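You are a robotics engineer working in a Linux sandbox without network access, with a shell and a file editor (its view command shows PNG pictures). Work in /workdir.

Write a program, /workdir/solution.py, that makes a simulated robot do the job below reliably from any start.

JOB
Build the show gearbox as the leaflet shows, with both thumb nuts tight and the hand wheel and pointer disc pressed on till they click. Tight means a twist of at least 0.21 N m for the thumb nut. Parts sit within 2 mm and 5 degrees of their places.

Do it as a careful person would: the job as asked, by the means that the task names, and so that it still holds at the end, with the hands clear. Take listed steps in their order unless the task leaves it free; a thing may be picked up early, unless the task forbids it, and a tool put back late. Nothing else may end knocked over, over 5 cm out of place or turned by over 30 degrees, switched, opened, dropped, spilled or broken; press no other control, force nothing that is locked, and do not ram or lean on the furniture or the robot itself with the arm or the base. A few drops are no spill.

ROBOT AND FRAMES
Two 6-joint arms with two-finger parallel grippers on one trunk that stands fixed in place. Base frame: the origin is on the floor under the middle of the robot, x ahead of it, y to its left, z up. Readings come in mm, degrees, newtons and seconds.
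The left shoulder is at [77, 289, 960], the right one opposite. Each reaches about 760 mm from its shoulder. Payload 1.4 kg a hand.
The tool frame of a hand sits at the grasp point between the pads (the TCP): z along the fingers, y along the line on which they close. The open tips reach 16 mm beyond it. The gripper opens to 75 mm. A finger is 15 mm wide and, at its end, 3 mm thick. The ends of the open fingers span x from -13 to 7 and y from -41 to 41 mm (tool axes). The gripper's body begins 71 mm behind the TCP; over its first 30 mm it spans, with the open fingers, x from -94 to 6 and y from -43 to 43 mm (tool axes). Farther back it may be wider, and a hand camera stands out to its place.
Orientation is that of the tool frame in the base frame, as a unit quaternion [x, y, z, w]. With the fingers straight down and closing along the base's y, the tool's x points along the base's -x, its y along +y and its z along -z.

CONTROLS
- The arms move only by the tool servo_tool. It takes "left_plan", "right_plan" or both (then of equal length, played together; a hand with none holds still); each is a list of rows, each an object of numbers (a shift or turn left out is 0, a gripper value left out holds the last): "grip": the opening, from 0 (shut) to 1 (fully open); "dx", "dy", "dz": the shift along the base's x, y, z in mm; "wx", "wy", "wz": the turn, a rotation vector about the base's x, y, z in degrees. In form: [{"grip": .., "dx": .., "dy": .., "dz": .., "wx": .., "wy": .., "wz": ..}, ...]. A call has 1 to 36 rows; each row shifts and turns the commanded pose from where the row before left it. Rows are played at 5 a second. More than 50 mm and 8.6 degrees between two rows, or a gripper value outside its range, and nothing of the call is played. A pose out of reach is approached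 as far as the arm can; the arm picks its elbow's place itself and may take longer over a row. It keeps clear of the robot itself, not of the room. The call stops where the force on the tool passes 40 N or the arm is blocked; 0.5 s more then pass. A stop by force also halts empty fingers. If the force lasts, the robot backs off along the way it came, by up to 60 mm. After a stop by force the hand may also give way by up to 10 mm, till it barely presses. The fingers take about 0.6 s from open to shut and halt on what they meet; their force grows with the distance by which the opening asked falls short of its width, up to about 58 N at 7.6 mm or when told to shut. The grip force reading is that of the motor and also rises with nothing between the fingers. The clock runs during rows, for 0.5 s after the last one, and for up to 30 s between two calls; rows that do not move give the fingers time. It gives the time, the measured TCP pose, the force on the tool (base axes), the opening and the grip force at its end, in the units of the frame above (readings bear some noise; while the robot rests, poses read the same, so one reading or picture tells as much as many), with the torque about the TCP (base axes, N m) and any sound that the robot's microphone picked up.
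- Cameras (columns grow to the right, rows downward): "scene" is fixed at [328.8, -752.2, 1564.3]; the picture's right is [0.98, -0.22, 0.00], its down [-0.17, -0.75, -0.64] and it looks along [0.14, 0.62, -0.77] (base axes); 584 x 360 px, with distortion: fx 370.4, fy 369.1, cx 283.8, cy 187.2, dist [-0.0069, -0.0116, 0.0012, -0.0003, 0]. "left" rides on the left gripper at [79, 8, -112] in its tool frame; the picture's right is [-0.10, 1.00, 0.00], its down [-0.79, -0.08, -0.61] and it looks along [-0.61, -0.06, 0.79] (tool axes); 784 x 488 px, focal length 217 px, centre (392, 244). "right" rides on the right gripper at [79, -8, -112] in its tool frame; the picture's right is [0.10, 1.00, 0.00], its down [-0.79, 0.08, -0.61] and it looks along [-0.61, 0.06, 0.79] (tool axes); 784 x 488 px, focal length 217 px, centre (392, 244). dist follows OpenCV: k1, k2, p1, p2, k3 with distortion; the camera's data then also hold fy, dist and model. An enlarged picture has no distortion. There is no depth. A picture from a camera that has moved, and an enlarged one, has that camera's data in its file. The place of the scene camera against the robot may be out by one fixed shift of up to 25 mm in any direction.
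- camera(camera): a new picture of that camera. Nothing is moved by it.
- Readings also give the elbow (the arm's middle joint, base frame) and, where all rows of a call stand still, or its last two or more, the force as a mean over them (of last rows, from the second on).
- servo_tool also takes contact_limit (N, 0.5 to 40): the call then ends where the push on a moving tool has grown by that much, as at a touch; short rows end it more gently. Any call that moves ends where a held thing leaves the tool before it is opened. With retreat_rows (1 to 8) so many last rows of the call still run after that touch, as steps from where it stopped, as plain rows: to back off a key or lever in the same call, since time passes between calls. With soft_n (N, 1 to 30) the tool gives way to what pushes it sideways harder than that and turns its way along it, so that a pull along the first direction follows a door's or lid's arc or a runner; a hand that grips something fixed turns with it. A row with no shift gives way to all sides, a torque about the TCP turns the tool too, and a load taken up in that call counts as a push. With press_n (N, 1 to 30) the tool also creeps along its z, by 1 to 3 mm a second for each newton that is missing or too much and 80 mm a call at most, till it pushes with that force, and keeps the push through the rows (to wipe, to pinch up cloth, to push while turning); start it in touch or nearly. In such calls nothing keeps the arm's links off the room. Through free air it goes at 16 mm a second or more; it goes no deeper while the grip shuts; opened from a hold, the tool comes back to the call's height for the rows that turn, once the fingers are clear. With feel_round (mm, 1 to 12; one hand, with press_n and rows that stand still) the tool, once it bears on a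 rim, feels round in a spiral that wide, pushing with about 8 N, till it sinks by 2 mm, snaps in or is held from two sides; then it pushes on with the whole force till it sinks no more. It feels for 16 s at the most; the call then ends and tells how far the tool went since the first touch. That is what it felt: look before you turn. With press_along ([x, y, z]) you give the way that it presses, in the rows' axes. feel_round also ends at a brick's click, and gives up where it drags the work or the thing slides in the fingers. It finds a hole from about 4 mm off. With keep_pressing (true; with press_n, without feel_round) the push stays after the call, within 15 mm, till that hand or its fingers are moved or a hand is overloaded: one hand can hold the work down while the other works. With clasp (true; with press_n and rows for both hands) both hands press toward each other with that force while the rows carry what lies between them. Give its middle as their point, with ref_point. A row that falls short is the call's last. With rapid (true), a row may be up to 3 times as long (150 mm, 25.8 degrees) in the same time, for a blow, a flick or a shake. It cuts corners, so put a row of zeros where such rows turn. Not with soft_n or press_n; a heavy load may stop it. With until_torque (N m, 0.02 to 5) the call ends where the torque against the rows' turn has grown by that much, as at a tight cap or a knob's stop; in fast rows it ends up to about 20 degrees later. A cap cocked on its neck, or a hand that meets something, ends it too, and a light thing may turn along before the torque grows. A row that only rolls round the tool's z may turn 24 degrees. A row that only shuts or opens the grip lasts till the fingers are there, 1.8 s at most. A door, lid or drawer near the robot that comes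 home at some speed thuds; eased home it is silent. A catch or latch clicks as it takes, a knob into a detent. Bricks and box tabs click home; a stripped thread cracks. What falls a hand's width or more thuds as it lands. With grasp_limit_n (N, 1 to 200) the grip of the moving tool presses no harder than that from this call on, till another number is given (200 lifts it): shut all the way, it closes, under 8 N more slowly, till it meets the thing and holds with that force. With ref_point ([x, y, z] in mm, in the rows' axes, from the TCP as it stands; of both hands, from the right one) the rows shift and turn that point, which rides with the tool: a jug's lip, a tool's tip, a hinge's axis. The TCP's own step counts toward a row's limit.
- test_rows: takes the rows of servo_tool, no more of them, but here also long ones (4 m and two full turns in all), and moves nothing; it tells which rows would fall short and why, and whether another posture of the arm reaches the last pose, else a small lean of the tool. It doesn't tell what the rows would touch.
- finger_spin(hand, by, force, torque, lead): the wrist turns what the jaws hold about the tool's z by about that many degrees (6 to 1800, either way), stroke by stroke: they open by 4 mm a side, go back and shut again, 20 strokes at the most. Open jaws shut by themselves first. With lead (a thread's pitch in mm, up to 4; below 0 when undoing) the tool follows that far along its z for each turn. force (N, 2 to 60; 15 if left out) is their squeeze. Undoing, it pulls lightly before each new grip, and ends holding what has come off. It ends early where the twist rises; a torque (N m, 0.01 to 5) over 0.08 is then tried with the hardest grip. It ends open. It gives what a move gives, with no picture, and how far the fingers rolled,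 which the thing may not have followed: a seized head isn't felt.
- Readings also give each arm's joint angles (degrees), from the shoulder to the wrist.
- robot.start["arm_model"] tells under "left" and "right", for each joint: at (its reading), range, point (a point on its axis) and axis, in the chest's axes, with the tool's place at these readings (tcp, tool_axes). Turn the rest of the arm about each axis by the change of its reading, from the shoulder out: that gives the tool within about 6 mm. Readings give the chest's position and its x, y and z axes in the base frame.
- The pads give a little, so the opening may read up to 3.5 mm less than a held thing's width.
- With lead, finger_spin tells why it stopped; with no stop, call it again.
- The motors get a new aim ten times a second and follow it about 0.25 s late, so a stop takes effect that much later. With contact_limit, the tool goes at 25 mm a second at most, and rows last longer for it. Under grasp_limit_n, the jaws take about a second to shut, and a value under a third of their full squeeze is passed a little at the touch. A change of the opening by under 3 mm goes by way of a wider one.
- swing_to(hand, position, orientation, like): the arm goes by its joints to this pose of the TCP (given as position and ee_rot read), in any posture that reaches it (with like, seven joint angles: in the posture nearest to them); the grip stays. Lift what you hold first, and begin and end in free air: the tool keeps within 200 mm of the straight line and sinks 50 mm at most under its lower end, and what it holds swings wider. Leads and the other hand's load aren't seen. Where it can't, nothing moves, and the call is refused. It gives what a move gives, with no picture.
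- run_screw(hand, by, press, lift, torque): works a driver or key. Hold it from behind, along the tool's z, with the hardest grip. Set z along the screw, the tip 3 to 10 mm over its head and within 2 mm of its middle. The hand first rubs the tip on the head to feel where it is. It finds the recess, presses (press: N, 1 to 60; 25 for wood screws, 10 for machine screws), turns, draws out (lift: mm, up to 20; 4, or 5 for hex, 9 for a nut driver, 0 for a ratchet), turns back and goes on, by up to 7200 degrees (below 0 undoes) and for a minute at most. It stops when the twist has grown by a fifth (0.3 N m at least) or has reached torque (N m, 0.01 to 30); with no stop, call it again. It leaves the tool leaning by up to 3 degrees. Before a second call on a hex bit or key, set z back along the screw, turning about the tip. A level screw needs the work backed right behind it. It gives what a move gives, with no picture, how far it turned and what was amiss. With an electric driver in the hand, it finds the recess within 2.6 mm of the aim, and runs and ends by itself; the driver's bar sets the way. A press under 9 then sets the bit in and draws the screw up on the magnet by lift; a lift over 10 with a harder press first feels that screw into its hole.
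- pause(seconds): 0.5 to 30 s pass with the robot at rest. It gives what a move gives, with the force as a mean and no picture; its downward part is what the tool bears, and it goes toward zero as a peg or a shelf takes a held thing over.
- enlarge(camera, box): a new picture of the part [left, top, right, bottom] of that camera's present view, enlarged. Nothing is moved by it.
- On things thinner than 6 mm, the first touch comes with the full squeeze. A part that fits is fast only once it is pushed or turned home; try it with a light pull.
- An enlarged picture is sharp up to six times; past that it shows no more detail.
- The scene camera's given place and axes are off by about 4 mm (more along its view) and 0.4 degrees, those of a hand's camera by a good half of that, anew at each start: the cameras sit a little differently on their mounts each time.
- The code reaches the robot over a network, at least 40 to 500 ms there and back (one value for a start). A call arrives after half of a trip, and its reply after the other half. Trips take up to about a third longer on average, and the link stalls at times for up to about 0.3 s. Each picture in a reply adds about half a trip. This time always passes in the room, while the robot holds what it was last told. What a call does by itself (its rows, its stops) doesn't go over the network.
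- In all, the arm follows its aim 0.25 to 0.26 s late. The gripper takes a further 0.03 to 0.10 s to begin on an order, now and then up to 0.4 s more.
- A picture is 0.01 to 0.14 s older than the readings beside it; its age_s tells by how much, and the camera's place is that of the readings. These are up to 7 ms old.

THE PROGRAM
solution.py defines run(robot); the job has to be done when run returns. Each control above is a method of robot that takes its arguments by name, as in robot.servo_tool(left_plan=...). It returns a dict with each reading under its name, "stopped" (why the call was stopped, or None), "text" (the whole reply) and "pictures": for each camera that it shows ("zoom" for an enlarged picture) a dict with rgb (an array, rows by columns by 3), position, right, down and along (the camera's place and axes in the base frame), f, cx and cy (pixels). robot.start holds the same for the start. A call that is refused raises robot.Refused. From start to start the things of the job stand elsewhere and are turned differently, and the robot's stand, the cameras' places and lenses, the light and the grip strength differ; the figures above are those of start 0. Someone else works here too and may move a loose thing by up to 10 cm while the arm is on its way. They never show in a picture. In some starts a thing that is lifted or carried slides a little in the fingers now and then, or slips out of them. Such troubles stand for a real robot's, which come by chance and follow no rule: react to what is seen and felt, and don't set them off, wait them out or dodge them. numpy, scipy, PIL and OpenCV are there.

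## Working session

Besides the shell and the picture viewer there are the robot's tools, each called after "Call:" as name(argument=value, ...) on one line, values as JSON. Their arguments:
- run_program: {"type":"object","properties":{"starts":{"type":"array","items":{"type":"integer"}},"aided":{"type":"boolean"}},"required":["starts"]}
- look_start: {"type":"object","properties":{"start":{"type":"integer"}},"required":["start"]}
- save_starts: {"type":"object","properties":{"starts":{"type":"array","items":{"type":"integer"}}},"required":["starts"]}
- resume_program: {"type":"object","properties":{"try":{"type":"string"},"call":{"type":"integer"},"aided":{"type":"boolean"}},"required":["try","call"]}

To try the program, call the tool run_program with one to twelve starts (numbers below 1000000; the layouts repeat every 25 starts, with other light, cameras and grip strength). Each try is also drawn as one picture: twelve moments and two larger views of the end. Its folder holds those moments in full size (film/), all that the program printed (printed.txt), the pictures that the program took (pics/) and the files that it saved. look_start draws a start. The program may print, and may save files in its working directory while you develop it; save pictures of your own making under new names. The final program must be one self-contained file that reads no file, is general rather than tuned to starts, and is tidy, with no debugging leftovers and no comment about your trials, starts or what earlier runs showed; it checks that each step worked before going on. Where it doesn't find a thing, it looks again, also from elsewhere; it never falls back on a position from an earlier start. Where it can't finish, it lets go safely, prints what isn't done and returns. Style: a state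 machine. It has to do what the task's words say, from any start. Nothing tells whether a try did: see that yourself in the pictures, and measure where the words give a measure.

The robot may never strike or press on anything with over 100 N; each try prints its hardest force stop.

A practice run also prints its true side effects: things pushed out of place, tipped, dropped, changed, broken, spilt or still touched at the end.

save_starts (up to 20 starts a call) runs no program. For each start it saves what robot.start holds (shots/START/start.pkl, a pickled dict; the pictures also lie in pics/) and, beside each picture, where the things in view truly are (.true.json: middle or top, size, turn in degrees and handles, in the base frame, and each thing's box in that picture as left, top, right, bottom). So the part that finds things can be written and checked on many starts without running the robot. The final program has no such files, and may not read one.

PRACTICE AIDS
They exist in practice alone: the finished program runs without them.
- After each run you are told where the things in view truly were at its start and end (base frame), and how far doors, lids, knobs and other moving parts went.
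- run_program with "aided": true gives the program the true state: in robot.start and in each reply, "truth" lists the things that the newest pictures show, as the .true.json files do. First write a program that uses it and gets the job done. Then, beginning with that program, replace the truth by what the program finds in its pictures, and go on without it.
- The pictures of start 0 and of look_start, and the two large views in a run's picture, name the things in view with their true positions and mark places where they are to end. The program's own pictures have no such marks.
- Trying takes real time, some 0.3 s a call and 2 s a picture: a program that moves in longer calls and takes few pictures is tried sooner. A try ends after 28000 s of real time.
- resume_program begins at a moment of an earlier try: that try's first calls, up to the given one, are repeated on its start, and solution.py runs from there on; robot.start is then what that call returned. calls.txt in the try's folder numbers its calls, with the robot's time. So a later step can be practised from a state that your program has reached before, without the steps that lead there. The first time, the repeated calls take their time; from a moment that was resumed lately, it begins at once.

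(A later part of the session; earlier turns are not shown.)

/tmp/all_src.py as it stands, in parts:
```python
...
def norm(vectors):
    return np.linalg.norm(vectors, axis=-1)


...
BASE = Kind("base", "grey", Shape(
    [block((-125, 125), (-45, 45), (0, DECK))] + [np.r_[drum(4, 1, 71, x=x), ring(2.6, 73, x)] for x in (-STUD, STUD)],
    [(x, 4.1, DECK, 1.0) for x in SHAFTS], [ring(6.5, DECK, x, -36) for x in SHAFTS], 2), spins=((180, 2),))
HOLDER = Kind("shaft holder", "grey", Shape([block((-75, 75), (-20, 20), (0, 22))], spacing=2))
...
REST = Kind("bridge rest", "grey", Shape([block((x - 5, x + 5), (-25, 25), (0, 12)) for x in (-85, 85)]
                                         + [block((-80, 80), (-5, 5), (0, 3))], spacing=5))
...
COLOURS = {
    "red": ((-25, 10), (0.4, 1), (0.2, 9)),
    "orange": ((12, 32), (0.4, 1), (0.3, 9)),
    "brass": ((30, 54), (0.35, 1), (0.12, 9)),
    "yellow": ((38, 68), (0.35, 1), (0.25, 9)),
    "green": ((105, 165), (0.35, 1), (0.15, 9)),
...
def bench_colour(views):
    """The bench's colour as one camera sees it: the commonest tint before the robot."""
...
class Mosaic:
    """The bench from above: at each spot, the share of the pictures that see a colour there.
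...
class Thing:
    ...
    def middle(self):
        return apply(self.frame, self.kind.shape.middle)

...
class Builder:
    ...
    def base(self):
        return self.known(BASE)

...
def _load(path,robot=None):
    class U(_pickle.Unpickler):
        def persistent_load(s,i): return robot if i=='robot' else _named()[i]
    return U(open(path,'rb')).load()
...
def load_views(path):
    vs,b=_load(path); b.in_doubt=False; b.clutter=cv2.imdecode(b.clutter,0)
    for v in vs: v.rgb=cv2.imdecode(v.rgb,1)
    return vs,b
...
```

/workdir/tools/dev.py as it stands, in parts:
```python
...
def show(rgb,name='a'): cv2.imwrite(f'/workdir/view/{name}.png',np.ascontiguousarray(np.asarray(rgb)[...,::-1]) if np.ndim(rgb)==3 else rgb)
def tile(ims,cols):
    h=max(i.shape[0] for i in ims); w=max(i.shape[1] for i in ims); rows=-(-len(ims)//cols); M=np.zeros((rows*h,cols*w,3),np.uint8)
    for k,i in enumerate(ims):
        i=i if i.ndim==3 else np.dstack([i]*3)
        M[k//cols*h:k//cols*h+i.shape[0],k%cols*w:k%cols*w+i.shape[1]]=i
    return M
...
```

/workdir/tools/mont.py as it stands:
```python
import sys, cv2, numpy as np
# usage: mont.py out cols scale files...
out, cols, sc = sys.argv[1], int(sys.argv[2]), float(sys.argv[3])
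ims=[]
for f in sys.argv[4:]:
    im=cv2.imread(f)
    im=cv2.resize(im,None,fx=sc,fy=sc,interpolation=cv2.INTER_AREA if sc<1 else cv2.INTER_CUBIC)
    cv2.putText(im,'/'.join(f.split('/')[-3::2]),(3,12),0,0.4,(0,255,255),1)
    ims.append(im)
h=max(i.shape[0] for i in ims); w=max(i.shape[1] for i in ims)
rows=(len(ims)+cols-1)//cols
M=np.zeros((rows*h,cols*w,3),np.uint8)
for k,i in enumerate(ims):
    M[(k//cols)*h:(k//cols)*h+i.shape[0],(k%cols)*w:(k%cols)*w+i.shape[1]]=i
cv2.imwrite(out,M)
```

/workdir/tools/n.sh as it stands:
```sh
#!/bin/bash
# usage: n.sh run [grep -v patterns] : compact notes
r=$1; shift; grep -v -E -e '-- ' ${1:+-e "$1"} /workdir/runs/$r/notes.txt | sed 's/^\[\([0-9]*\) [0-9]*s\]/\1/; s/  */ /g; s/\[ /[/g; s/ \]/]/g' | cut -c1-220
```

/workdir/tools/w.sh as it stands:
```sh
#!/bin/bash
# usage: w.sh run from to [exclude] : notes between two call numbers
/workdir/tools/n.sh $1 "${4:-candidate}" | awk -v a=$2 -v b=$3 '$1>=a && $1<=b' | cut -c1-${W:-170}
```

View /workdir/view/a.png

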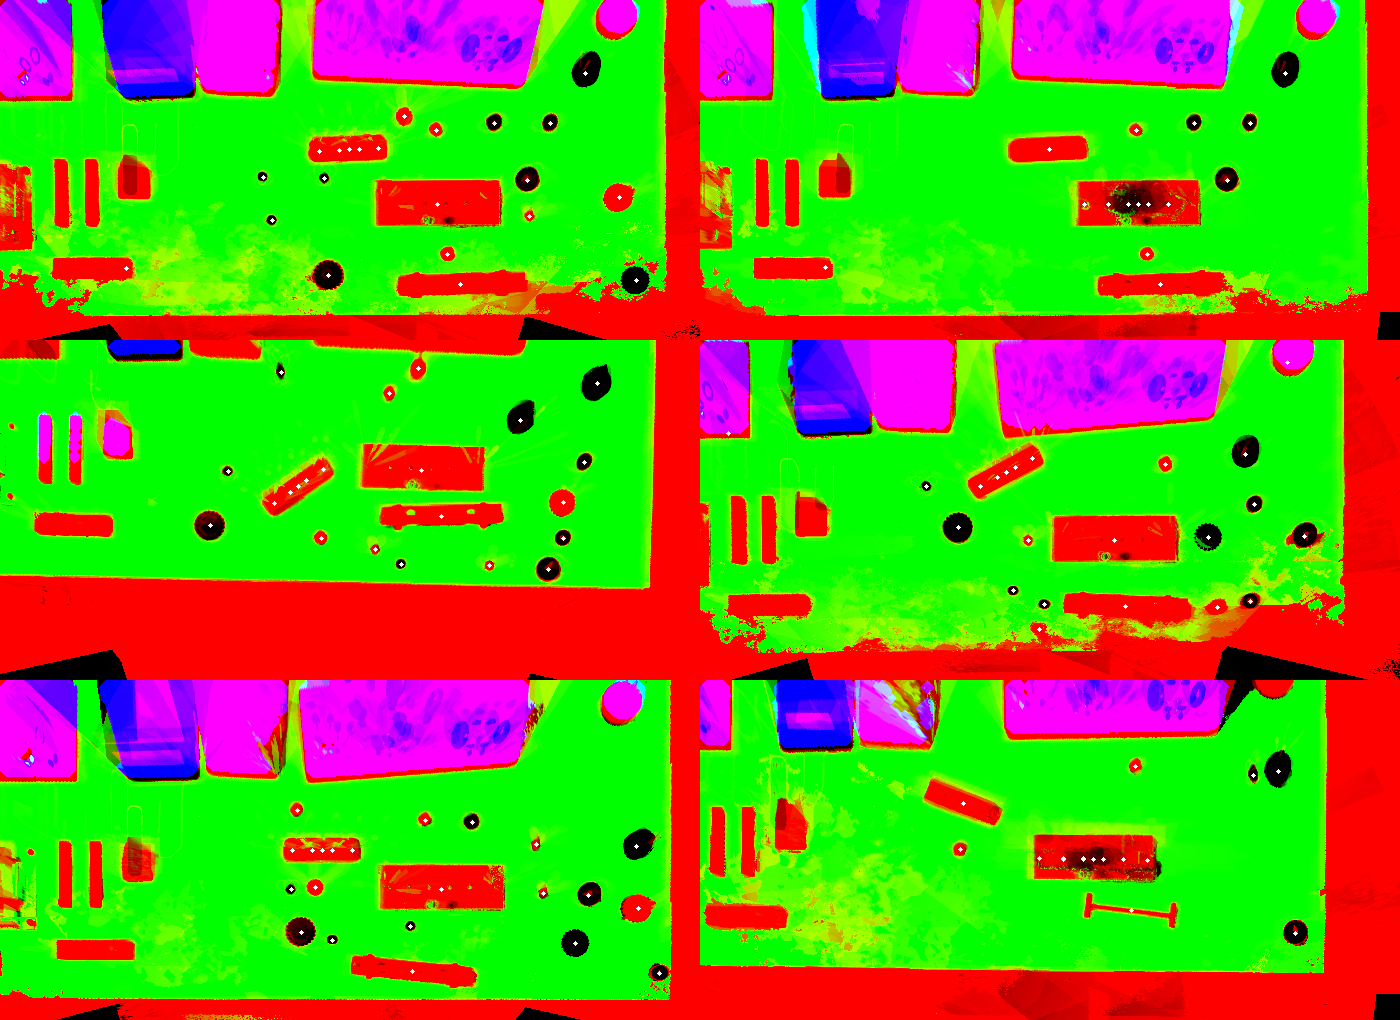

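```bash
cd /workdir && grep "plan bush\|hover" runs/023_start20/notes.txt | tail -16 | cut -c1-110; grep "candidate" runs/023_start20/notes.txt | tail -8; python3 tools/mont.py view/a.png 2 0.9 $(ls runs/023_start20/sk0{592,646,7,8}*hover.jpg | head -4)
```

```text
[590 2462s] plan bush [ 618.35 -466.9   753.8 ] right [-61.04  34.  ] [58.96 34.  ] 24.81 ('RELAY', array([ 27
[592 2503s] hover [ 0.29 -0.99  0.23  0.01  0.   -3.86] 0.37
[644 2686s] plan bush [ 618.94 -469.17  753.99] right [-67.21  34.  ] [52.79 34.  ] 25.95 ('RELAY', array([ 27
[646 2725s] hover [ 0.7  -0.82  0.35 -0.02 -0.   -1.22] 0.36
[698 2905s] plan bush [ 618.41 -467.67  753.95] right [-65.83  34.  ] [54.17 34.  ] 25.48 ('RELAY', array([ 27
[700 2941s] hover [ 0.55 -0.23  0.1  -0.01 -0.   -3.11] 0.4
[752 3144s] plan bush [ 619.02 -467.58  753.58] right [-65.14  34.  ] [54.86 34.  ] 25.28 ('RELAY', array([ 27
[754 3177s] hover [ 0.45 -0.73  0.23  0.01 -0.   -3.18] 0.38
[806 3358s] plan bush [ 618.35 -468.23  754.17] right [-66.41  34.  ] [53.59 34.  ] 25.59 ('RELAY', array([ 27
[808 3391s] hover [ 0.93  0.49  0.03 -0.01 -0.   -2.53] 0.36
[860 3569s] plan bush [ 618.45 -467.44  754.01] right [-65.13  34.  ] [54.87 34.  ] 25.32 ('RELAY', array([ 27
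[862 3598s] hover [ 0.18 -0.95  0.19 -0.01 -0.01 -2.39] 0.41
[914 3780s] plan bush [ 618.91 -467.23  753.71] right [-61.69  34.  ] [58.31 34.  ] 24.88 ('RELAY', array([ 27
[916 3815s] hover [-0.25 -0.52  0.09  0.01  0.   -3.37] 0.34
[968 3979s] plan bush [ 618.46 -468.05  754.25] right [-67.1  34. ] [52.9 34. ] 25.78 ('RELAY', array([ 275.93
[970 4004s] hover [ 0.7   0.19  0.07 -0.01 -0.01 -2.25] 0.38
[968 3943s]   candidate bush [ 618.46 -468.05  754.25] 89.85 1.28
[968 3943s]   candidate bush [ 620.6  -469.18  747.12] 179.66 1.02
[968 3943s]   candidate bush [ 621.   -471.96  747.11] 0.1 1.0
[968 3943s]   candidate bush [756.89 506.01 754.17] 90.63 0.83
[968 3943s]   candidate bush [797.38 505.2  746.67] 179.74 0.74
[968 3943s]   candidate bush [775.52 495.56 746.85] 0.22 0.74
[968 3943s]   candidate bush [768.96 503.42 746.74] 179.94 0.72
[968 3943s]   candidate bush [796.29 507.95 746.6 ] 0.36 0.68
```

View /workdir/view/a.png

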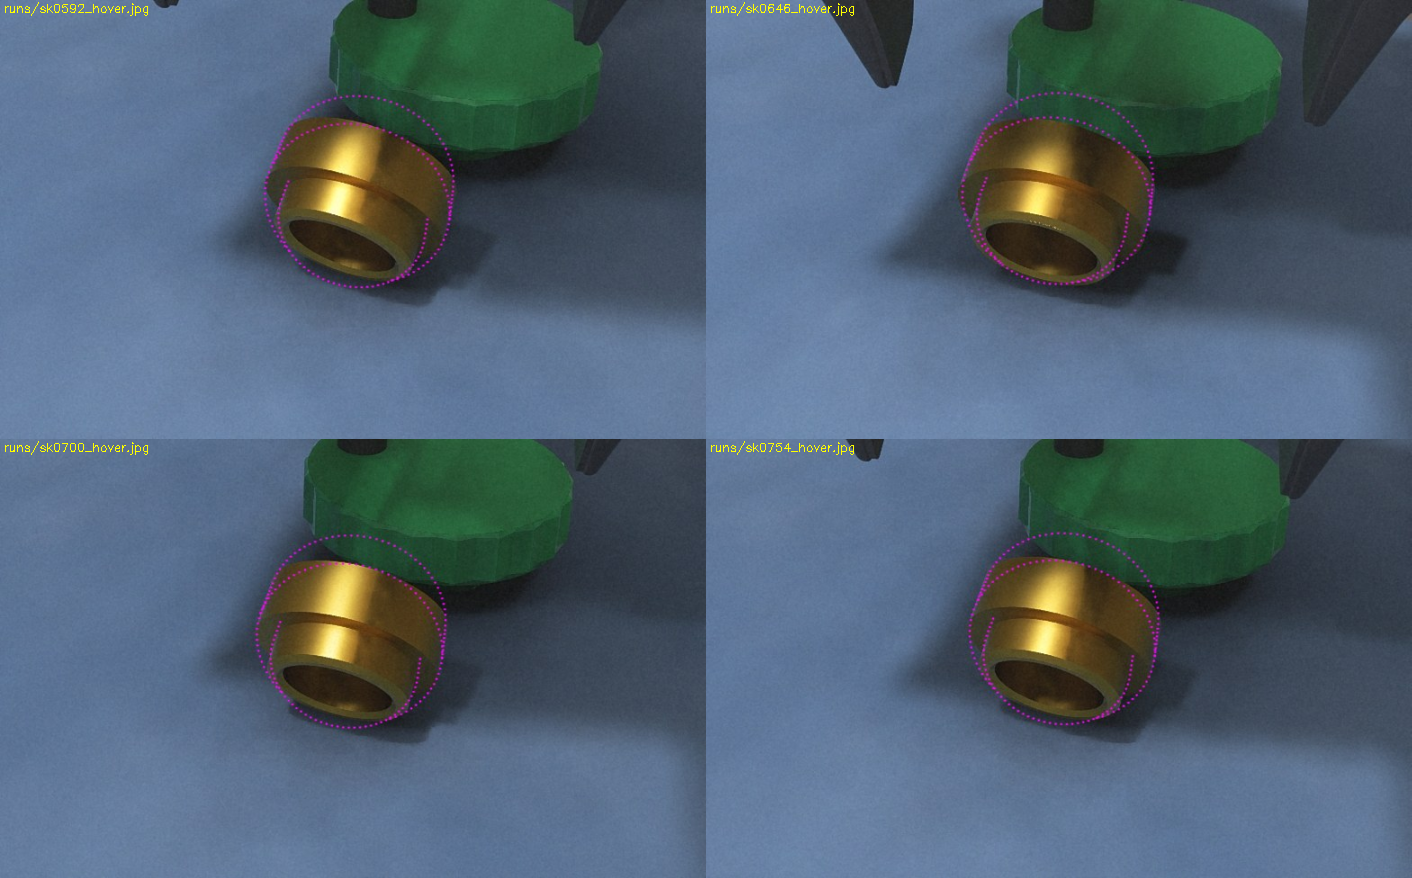

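```bash
cd /workdir
tools/n.sh 023_start20 | grep "in hand\|grasp" | cut -c1-120 | paste - - | cut -c1-190; n=$(grep -m1 "=== step 14" runs/023_start20/notes.txt | sed 's/^\[\([0-9]*\).*/\1/'); tools/w.sh 023_start20 $n 526 "candidate|stock" | cut -c1-110 | tail -n +12 | head -75;  grep "SETBACK\|plan \|FAULT\|  !" runs/023_start205/notes.txt | grep -v "torque\|stroke" | cut -c1-200 | sed -n 6,22p
```

```text
66 grasp 6.6 50.5 [-2.23 0.57 0.23] [-0.45 -0.44 -0.58 0.07 -0.15 -0.16]	71 in hand [0.49 -0.26 0.85 0.14 -0.24 -0.31] 0.98 slid [0.49 -0.26 0.85 0.14 -0.24 -0.31] 0.98
92 grasp 6.9 50.9 [-1.51 0.31 0.3] [-1.07 0.35 -0.18 -0.03 -0.18 -0.04]	97 in hand [0.46 0.09 0.16 0.57 -0.17 -0.01] 0.94 slid [0.46 0.09 0.16 0.57 -0.17 -0.01] 0.94
118 grasp 6.6 51.1 [-3.14 -2.58 0.32] [-0.47 -0.73 -0.43 -0.07 -0.06 0.04]	123 in hand [0.13 -0.04 0.09 -0.14 0.05 0.24] 0.92 slid [0.13 -0.04 0.09 -0.14 0.05 0.24] 0.92
142 grasp 6.6 51.4 [3.41 3.16 0.1] [-1.25 -0.51 -2.16 0.18 0.21 0.24]	147 in hand [0.02 -0.04 -0.11 -0.06 -0.03 0.35] 0.9 slid [0.02 -0.04 -0.11 -0.06 -0.03 0.35] 0.9
168 grasp 14.4 51.4 [-1.14 -1.17 0.38] [-0.34 -0.2 -0.24 0.04 -0.1 -0.06]	173 in hand [0.02 0.02 -0.14 -0.21 0.52 -0.04] 0.72 slid [0.02 0.02 -0.14 -0.21 0.52 -0.04] 0.72
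195 grasp 14.4 51.2 [0.35 0.51 -0.09] [0.47 0.65 -0.48 -0.06 0.2 0.1]	200 in hand [0.19 0.09 0.08 -0.21 0.26 -0.1] 0.76 slid [0.19 0.09 0.08 -0.21 0.26 -0.1] 0.76
226 grasp 15.0 50.8 [-1.23 0.34 0.58] [-0.07 -0.41 0.02 0.05 -0. 0.03]	231 in hand [0.16 -0.11 0.34 0.24 0.16 0.87] 0.86 slid [0.16 -0.11 0.34 0.24 0.16 0.87] 0.86
255 grasp 30.3 50.7 [-0.63 0.2 1.04] [-0.52 0.58 -0.63 -0.14 -0.14 -0.1]	260 in hand [-0.17 0.21 0.25 -0.13 -0.06 0.03] 0.69 slid [-0.17 0.21 0.25 -0.13 -0.06 0.03] 0.69
284 grasp 30.3 51.0 [3.52 1.48 0.82] [0.1 0.23 -1.76 0.11 0.14 -0.05]	289 in hand [-0.34 -0.19 -0.15 0.13 0.05 0.16] 0.84 slid [-0.34 -0.19 -0.15 0.13 0.05 0.16] 0.84
313 grasp 14.7 51.3 [-0.77 0.41 0.05] [0.08 0.32 0.07 -0.1 0.01 -0.]	318 in hand [-0.05 -0.02 0.07 0. 0.2 -0.03] 0.84 slid [-0.05 -0.02 0.07 0. 0.2 -0.03] 0.84
344 grasp 14.7 50.8 [1.55 -0.15 1.19] [-0.35 0.16 -0.89 -0.19 0.13 0.01]	349 in hand [-0.05 -0.05 0.09 -0.15 -0.13 -0.09] 0.78 slid [-0.05 -0.05 0.09 -0.15 -0.13 -0.09] 0.78
377 grasp 18.6 51.0 [-0.05 0.35 0.94] [0.38 0.8 0.14 -0.11 0.1 -0.]	382 in hand [0.05 0.2 0.07 0.2 0.15 0.07] 0.88 slid [0.05 0.2 0.07 0.2 0.15 0.07] 0.88
406 grasp 18.3 51.2 [0.77 0.58 0.13] [-0.56 -0.27 -0.02 0.06 0.03 0.02]	411 in hand [-0. -0.02 0.12 -0.06 -0.07 0.58] 0.84 slid [-0. -0.02 0.12 -0.06 -0.07 0.58] 0.84
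435 grasp 35.4 51.5 [0.56 -0.34 0.78] [-0.13 0.21 -0.05 -0.03 0.07 -0.07]	440 in hand [0.08 -0.4 -0.35 0.05 0.2 -0.18] 0.87 slid [0.08 -0.4 -0.35 0.05 0.2 -0.18] 0.87
464 grasp 26.4 50.9 [-1.93 1.06 0.57] [-0.68 -0.32 -0.36 0.19 -0.17 -0.02]	469 in hand [-0.59 -0.34 0.23 -0.05 -0.11 -0.01] 0.93 slid [-0.59 -0.34 0.23 -0.05 -0.11 -0.01] 0.93
513 in hand [0.48 0.29 -0.59 -0.14 0.22 -0.07] 0.9 slid [0.48 0.29 -0.59 -0.14 0.22 -0.07] 0.9	533 grasp 26.7 51.0 [1.91 -0.17 0.07] [1.5 -0.02 0.01 0. 0.31 0.02]
464 grasp 26.4 50.9 [-1.93 1.06 0.57] [-0.68 -0.32 -0.36 0.19 -0.17 -0.02]
466 carried 26.4 [0.68 0.05 0.1] [-0.62 -1.64 35.59]
469 register right [0.2 -0.88 -0.31] [-0.1 -0.02 -0.01] 0.8
469 register left [-0.57 0.07 -0.59] [0.16 0.04 0.07] 0.76
469 in hand [-0.59 -0.34 0.23 -0.05 -0.11 -0.01] 0.93 slid [-0.59 -0.34 0.23 -0.05 -0.11 -0.01] 0.93
469 home [-1.42 -1.05 7.13] [0.1 0.06 -0.07] [0.68 0.05 0.1] 26.4
470 home [-0.82 -0.33 2.24] [0.29 -0.21 -0.05] [-2.5 -1.4 0.1] 26.4
471 home [-0.61 0.29 -0.61] [0.1 0.01 -0.14] [-4.9 -3.4 -0.1] 26.4
472 down [1.01 0.29 26.06] [-2. -0.5 -0.7] [-1.06 -0.17 -3.22]
473 down [-0.35 -0. 19.56] [0.5 0.2 0.9] [0.02 -0.71 -2.26]
474 down [-0.37 -0.03 5.74] [0.3 0.2 0.3] [0.24 -0.7 -2.03]
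475 down [0.09 0.46 4.93] [-1. -0.6 2.7] [0.26 -1.55 -6.23]
476 down [-0.13 0.45 4.82] [0. -0.1 5.6] [-0.27 -0.64 -11.11]
476 lowered 4.82 25.5
478 home [-0.1 -0.14 9.87] [0.14 -0.18 0.07] [0.4 0. -0.9] 26.4
479 home [-0.54 0.86 4.49] [-0.28 0.03 -0.09] [-1.9 -1.6 -0.1] 26.4
480 home [0.12 1.16 3.59] [-0.42 0.09 0.01] [0.4 -0.1 -0.6] 26.4
481 home [0.18 0.92 -0.99] [-0.19 0.01 0.05] [-0.6 0.6 0.7] 26.4
482 home [-0.38 -0.33 -1.34] [-0.04 -0.06 0.04] [-1.8 -0.9 -0.2] 26.4
483 down [-0.02 0.17 5.26] [-1.2 0.1 1.4] [-0.45 0.49 -3.3]
484 down [0.08 -0.03 4.86] [0.3 0.1 4.7] [0.17 -0.75 -7.93]
484 lowered 4.86 25.5
486 home [-1.47 0.87 7.63] [0.32 -0.4 -0.06] [0.3 -0.3 -0.5] 26.4
487 home [0.15 0.15 7.41] [0.17 -0.03 -0.03] [6.3 3.8 -1.5] 26.4
488 home [-0.51 0.7 3.89] [0.05 0.09 -0.09] [1.8 1.6 0.] 26.4
489 home [-0.09 0.44 1.07] [-0.09 0.2 0.04] [2.5 1. -0.3] 26.4
490 down [1.64 0.81 5.32] [0.5 0. 2.] [-0.9 0.05 -0.91]
491 down [1.92 0.54 4.5] [-1.5 1.7 5.3] [-1.52 -0.14 -5.46]
492 down [2.13 0.34 4.61] [3.3 1.3 6.7] [-1.8 -0.9 -10.63]
492 lowered 4.61 25.5
494 home [2.4 -1.01 7.56] [-0.06 0.12 0.04] [-1.2 -0.4 -0.9] 26.4
495 home [1.75 -0.48 6.02] [-0.26 0.47 -0.02] [1.8 1.2 0.7] 26.4
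496 home [0.8 0.15 5.41] [-0.21 0.24 0.12] [-2.9 -2.6 2.3] 26.4
497 home [1.43 -0.04 5.62] [-0.32 0.25 0.17] [1.2 1.4 4.9] 26.4
498 down [0.46 1.55 12.83] [-0.1 -0.9 6.8] [-0.59 -0.46 -6.84]
499 down [0.34 1.67 12.32] [2.8 0.7 10.8] [-1.16 -0.9 -13.47]
499 lowered 12.32 25.5
502 home [-0.02 1.8 5.47] [-0.02 -0. 0.01] [0.9 0.1 -0.5] 26.4
503 home [-0.04 1.31 0.83] [-0.11 0.15 0.06] [-1.5 -0.2 0.3] 26.4
504 home [-0.04 -0.02 -0.28] [-0.02 0.03 -0.32] [0.1 0.7 0.4] 26.4
505 down [-0.03 -0.41 7.37] [1.9 1.2 2.2] [0.21 -1.1 -1.24]
506 down [-0.84 -0.16 5.06] [-1.8 -1.3 3.] [-0.1 -0.34 -3.93]
507 down [-0.65 -0.17 4.76] [-1.3 -0.1 2.9] [-0.05 -0.81 -8.67]
508 down [-0.55 -0.27 4.66] [0.8 0.8 6.2] [-0.04 -1.17 -13.61]
508 lowered 4.66 25.5
510 SETBACK bush it doesn't go in
513 register right [1.1 1.86 -0.13] [-0.06 -0.09 0.26] 0.65
513 register left [-1.85 -1.56 -0.34] [0.24 0.14 -0.17] 0.73
513 in hand [0.48 0.29 -0.59 -0.14 0.22 -0.07] 0.9 slid [0.48 0.29 -0.59 -0.14 0.22 -0.07] 0.9
513 home [-2.75 -1.97 5.23] [0.08 -0.4 0.22] [1.52 0.62 -1.66] 26.4
514 home [-0.56 -0.14 0.72] [-0.02 -0.01 0.05] [-4.7 -3.2 -0.7] 26.4
515 down [-0.58 0.14 25.6] [-0.2 -0.1 0.4] [-0.03 0.52 -1.37]
516 down [-0.29 0.42 18.39] [0.2 -0.4 0.2] [-0.25 0.77 0.33]
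517 down [0.04 0.54 6.77] [0.6 0.7 -0.4] [-0.37 0.38 -0.49]
518 down [-0.17 -0.04 4.26] [-0.5 -1.3 3.] [-0.19 0.64 -3.01]
519 down [0.59 -1.03 0.15] [0.3 -0.5 2.] [-0.58 1.41 -3.93]
520 down [0.51 -0.62 -0.35] [-0.9 -1.4 5.4] [-0.27 0.71 -8.46]
520 lowered -0.35 25.5
526 register right [-1.11 -1.45 0.44] [0.02 0.08 -0.24] 0.79
526 register left [-0.66 -0.34 -0.86] [0.21 0.05 0.03] 0.73
526 verify [0.47 0.11 -0.02 -0.07 0.03 -0.47] 0.82
526 === step 15
526 plan bush [636.65 -434.61 746.66] right [-10. 28.] [20.24 28.15] 4.41 
[200 972s] plan long spacer [517.18 186.41 752.46] left [-10.  48.] [-26.    47.97] 10.98 
[230 1076s] SETBACK input pinion no grasp reaches it
[281 1290s] plan input pinion [ 207.49 -184.28  772.22] left [-90.  28.] [-53.09  27.83] 4.95 
[286 1323s]   ! servo_tool  left hand out of reach, approached as far as the arm can: row 2 (row 2: the arm would meet the robot's body; short by 3.0 mm and 0.0 degrees)
[288 1327s] SETBACK input pinion the hand doesn't get there
[340 1523s] plan input pinion [ 207.95 -184.65  772.23] left [-100.   28.] [-48.12  27.64] 5.08 
[368 1615s] plan blue double gear [ 415.75 -376.58  752.17] right [-10.  12.] [-269.13   11.87] 3.64 
[402 1754s] plan yellow double gear [434.57 123.22 752.17] right [50. 28.] [16.56 27.96] 3.84 
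[436 1894s] plan short spacer [280.79 -49.54 746.37] right [70. 12.] [22.62 11.99] 3.24 
[460 1990s] SETBACK output gear no grasp reaches it
[511 2166s] SETBACK output gear no grasp reaches it
[561 2357s] plan output gear [ 253.64 -551.42  759.62] right [-70.   4.] [6.32 3.9 ] 2.69 
[586 2487s] plan pillar [408.28 -16.91 758.94] right [40. 12.] [25.03 12.07] 2.44 
[615 2584s] plan pillar [231.63 -38.62 759.12] right [80. 12.] [-68.75  11.98] 3.73 
[646 2683s] plan bridge plate [ 276.14 -211.1   755.13] right [87.37 20.  ] [-269.69   20.1 ] 5.37 
[673 2793s] plan bush [ 480.23 -469.64  746.59] right [-20.  12.] [25.17 11.94] 2.38 
[702 2901s] plan bush [ 286.71 -461.02  746.66] right [-50.  12.] [ 9.06 12.03] 2.26 
```

```bash
cd /workdir && cat >> tools/dev.py <<'EOF'
def layout_runs():
    R={}
    for f in sorted(glob.glob('/workdir/runs/0[12]*/ck0.pkl')):
        r=f.split('/')[-2]
        if glob.glob(f'/workdir/runs/{r}/sv*.pkl'): R[int(r.split('start')[1])%25]=r
    return dict(sorted(R.items()))
EOF
cat > /tmp/t.py <<'EOF'
exec(open('/workdir/tools/dev.py').read())
I=np.full((800,1300,3),255,np.uint8); D=[]
for k,r in layout_runs().items():
    b=_load(f'runs/{r}/ck0.pkl')[1]; T=[t for t in b.things if t.kind not in (BASE,HOLDER,REST)]
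    d=[min(norm(t.middle-[77,s*289,960]) for s in (1,-1)) for t in T]; rad=[min(norm((t.middle-a.foot)[:2]) for a in b.arms) for t in T]
    rel=np.array([t.middle-b.base.middle for t in T]); o=np.argsort(rad)
    print(r,b.base.middle[:2].round(),'rel',rel.min(0)[:2].round(),rel.max(0)[:2].round(),'sh',round(max(d)),'far',*[f'{T[i].kind.name[:6]} {rad[i]:.0f}' for i in o[-2:]],'near',T[o[0]].kind.name[:6],round(rad[o[0]]))
    for t in T: cv2.circle(I,(int(500-t.middle[1]),int(850-t.middle[0])),4,{4:(255,0,0),5:(0,0,255)}[4+(b.base.middle[0]>430)] if b.base.middle[0]<480 else (0,160,0),-1)
for s in (1,-1):
    for R in (200,600,700): cv2.circle(I,(500-300*s,790),R,(0,0,0),1)
show(I)
EOF
python3 /tmp/t.py
```

```text
022_start100 [ 448. -144.] rel [-157. -396.] [248. 409.] sh 679 far short  611 short  664 near bridge 245
022_start101 [ 455. -194.] rel [-206. -398.] [145. 415.] sh 573 far output 530 thumb  547 near long s 199
022_start102 [466. -98.] rel [-196. -412.] [173. 362.] sh 602 far thumb  580 short  580 near pillar 295
023_start203 [451. -46.] rel [-154. -377.] [214. 367.] sh 646 far thumb  610 thumb  630 near pillar 237
021_start4 [ 443. -140.] rel [-163. -392.] [201. 405.] sh 623 far shaft 609 shaft 615 near pillar 237
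023_start205 [ 409. -189.] rel [-177. -379.] [356. 772.] sh 758 far input  630 output 743 near bridge 234
021_start6 [507. -99.] rel [-156. -386.] [160. 386.] sh 676 far pillar 623 thumb  662 near yellow 324
021_start7 [449. -42.] rel [-200. -388.] [160. 398.] sh 574 far thumb  521 thumb  550 near output 238
022_start108 [456. -43.] rel [-154. -338.] [192. 370.] sh 616 far long s 588 thumb  596 near output 248
022_start109 [ 447. -191.] rel [-188. -389.] [211. 350.] sh 676 far input  604 yellow 663 near bush 235
022_start110 [445. -92.] rel [-174. -398.] [221. 407.] sh 642 far thumb  610 thumb  625 near bush 226
021_start11 [458. -88.] rel [-156. -413.] [170. 355.] sh 591 far long s 563 short  568 near short  274
021_start12 [498. -94.] rel [-193. -407.] [185. 412.] sh 683 far bush 606 thumb  669 near yellow 290
022_start113 [394. -36.] rel [-162. -382.] [189. 413.] sh 550 far yellow 521 pillar 527 near short  193
021_start14 [ 467. -138.] rel [-128. -369.] [166. 367.] sh 644 far thumb  591 bush 627 near hand w 314
021_start15 [465. -94.] rel [-171. -394.] [175. 353.] sh 617 far input  586 thumb  598 near yellow 283
023_start216 [453. -34.] rel [-155. -376.] [199. 407.] sh 611 far short  582 pillar 594 near yellow 266
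021_start17 [456. -86.] rel [-187. -420.] [151. 388.] sh 586 far thumb  555 hand w 564 near pillar 215
023_start18 [450.   3.] rel [-169. -420.] [211. 325.] sh 633 far blue d 601 bush 616 near yellow 286
023_start19 [ 464. -143.] rel [-182. -430.] [203. 368.] sh 665 far output 620 thumb  650 near pillar 253
023_start20 [ 451. -147.] rel [-201. -403.] [223. 387.] sh 658 far hand w 607 short  642 near pillar 264
023_start21 [ 400. -236.] rel [-159. -397.] [262. 622.] sh 665 far shaft 538 hand w 645 near bridge 182
023_start22 [447. -93.] rel [-187. -409.] [229. 407.] sh 641 far bush 599 input  632 near pointe 206
023_start23 [ 549. -204.] rel [-199. -351.] [204. 423.] sh 732 far blue d 710 long s 721 near pillar 301
023_start24 [ 392. -243.] rel [-168. -436.] [158. 301.] sh 573 far hand w 534 thumb  552 near bridge 203
```

View /workdir/view/a.png

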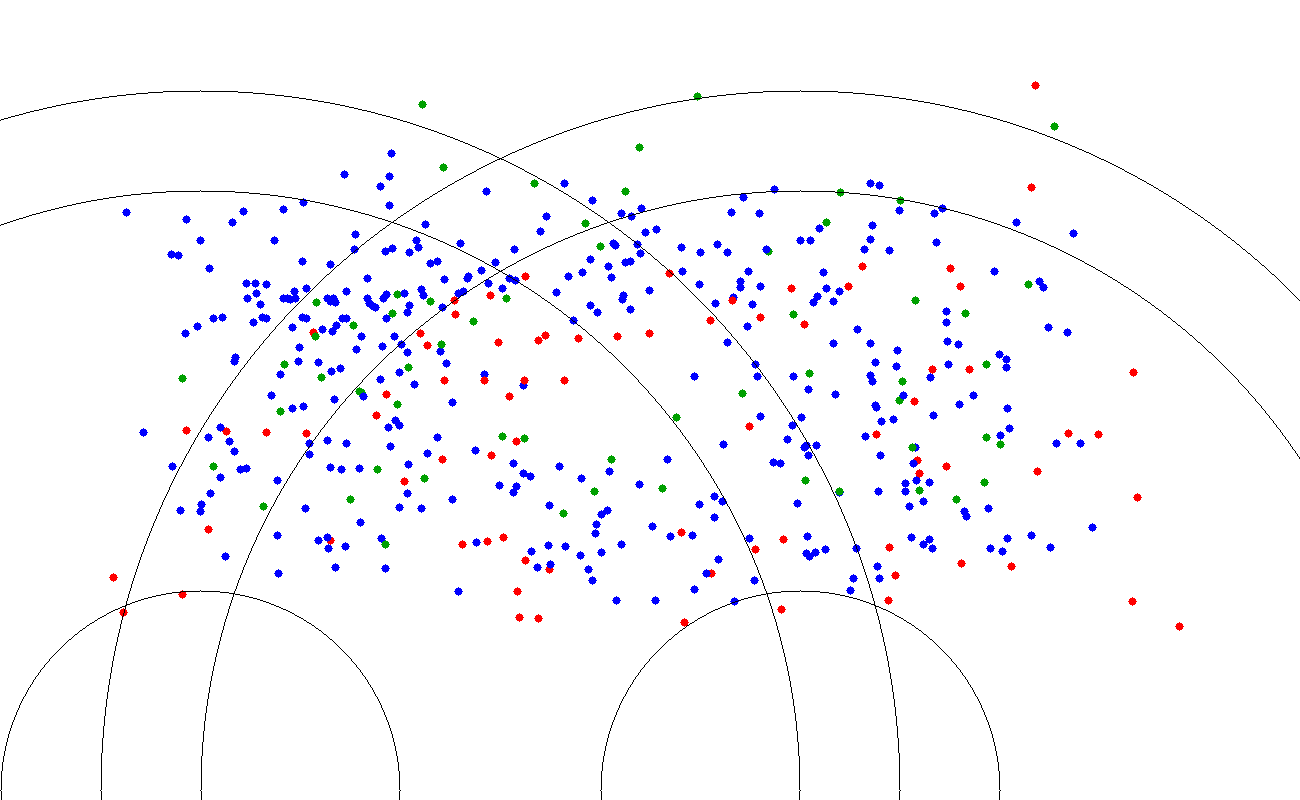

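```bash
cd /workdir && cat > /tmp/t.py <<'EOF'
exec(open('/workdir/tools/dev.py').read())
ims=[]
for run in ('023_start21','023_start205','022_start103','022_start109'):
    vs,b=load_views(sorted(glob.glob(f'runs/{run}/sv*.pkl'))[0])
    for a in b.arms: a.bench_colour=bench_colour([v for v in vs if v.arm is a])
    for lim in (0.15,0.11):
        COLOURS['grey']=((-25,335),(0,lim),(0,9)); COLOURS['bench']=((198,226),(lim,0.44),(0.28,9))
        m=Mosaic(vs,9); I=np.uint8(255*np.dstack([m.shares['grey'],m.bare,0*m.bare]))
        ims.append(I[::-1,::-1])
show(tile(ims,2))
EOF
python3 /tmp/t.py
```

```text
(no output)
```

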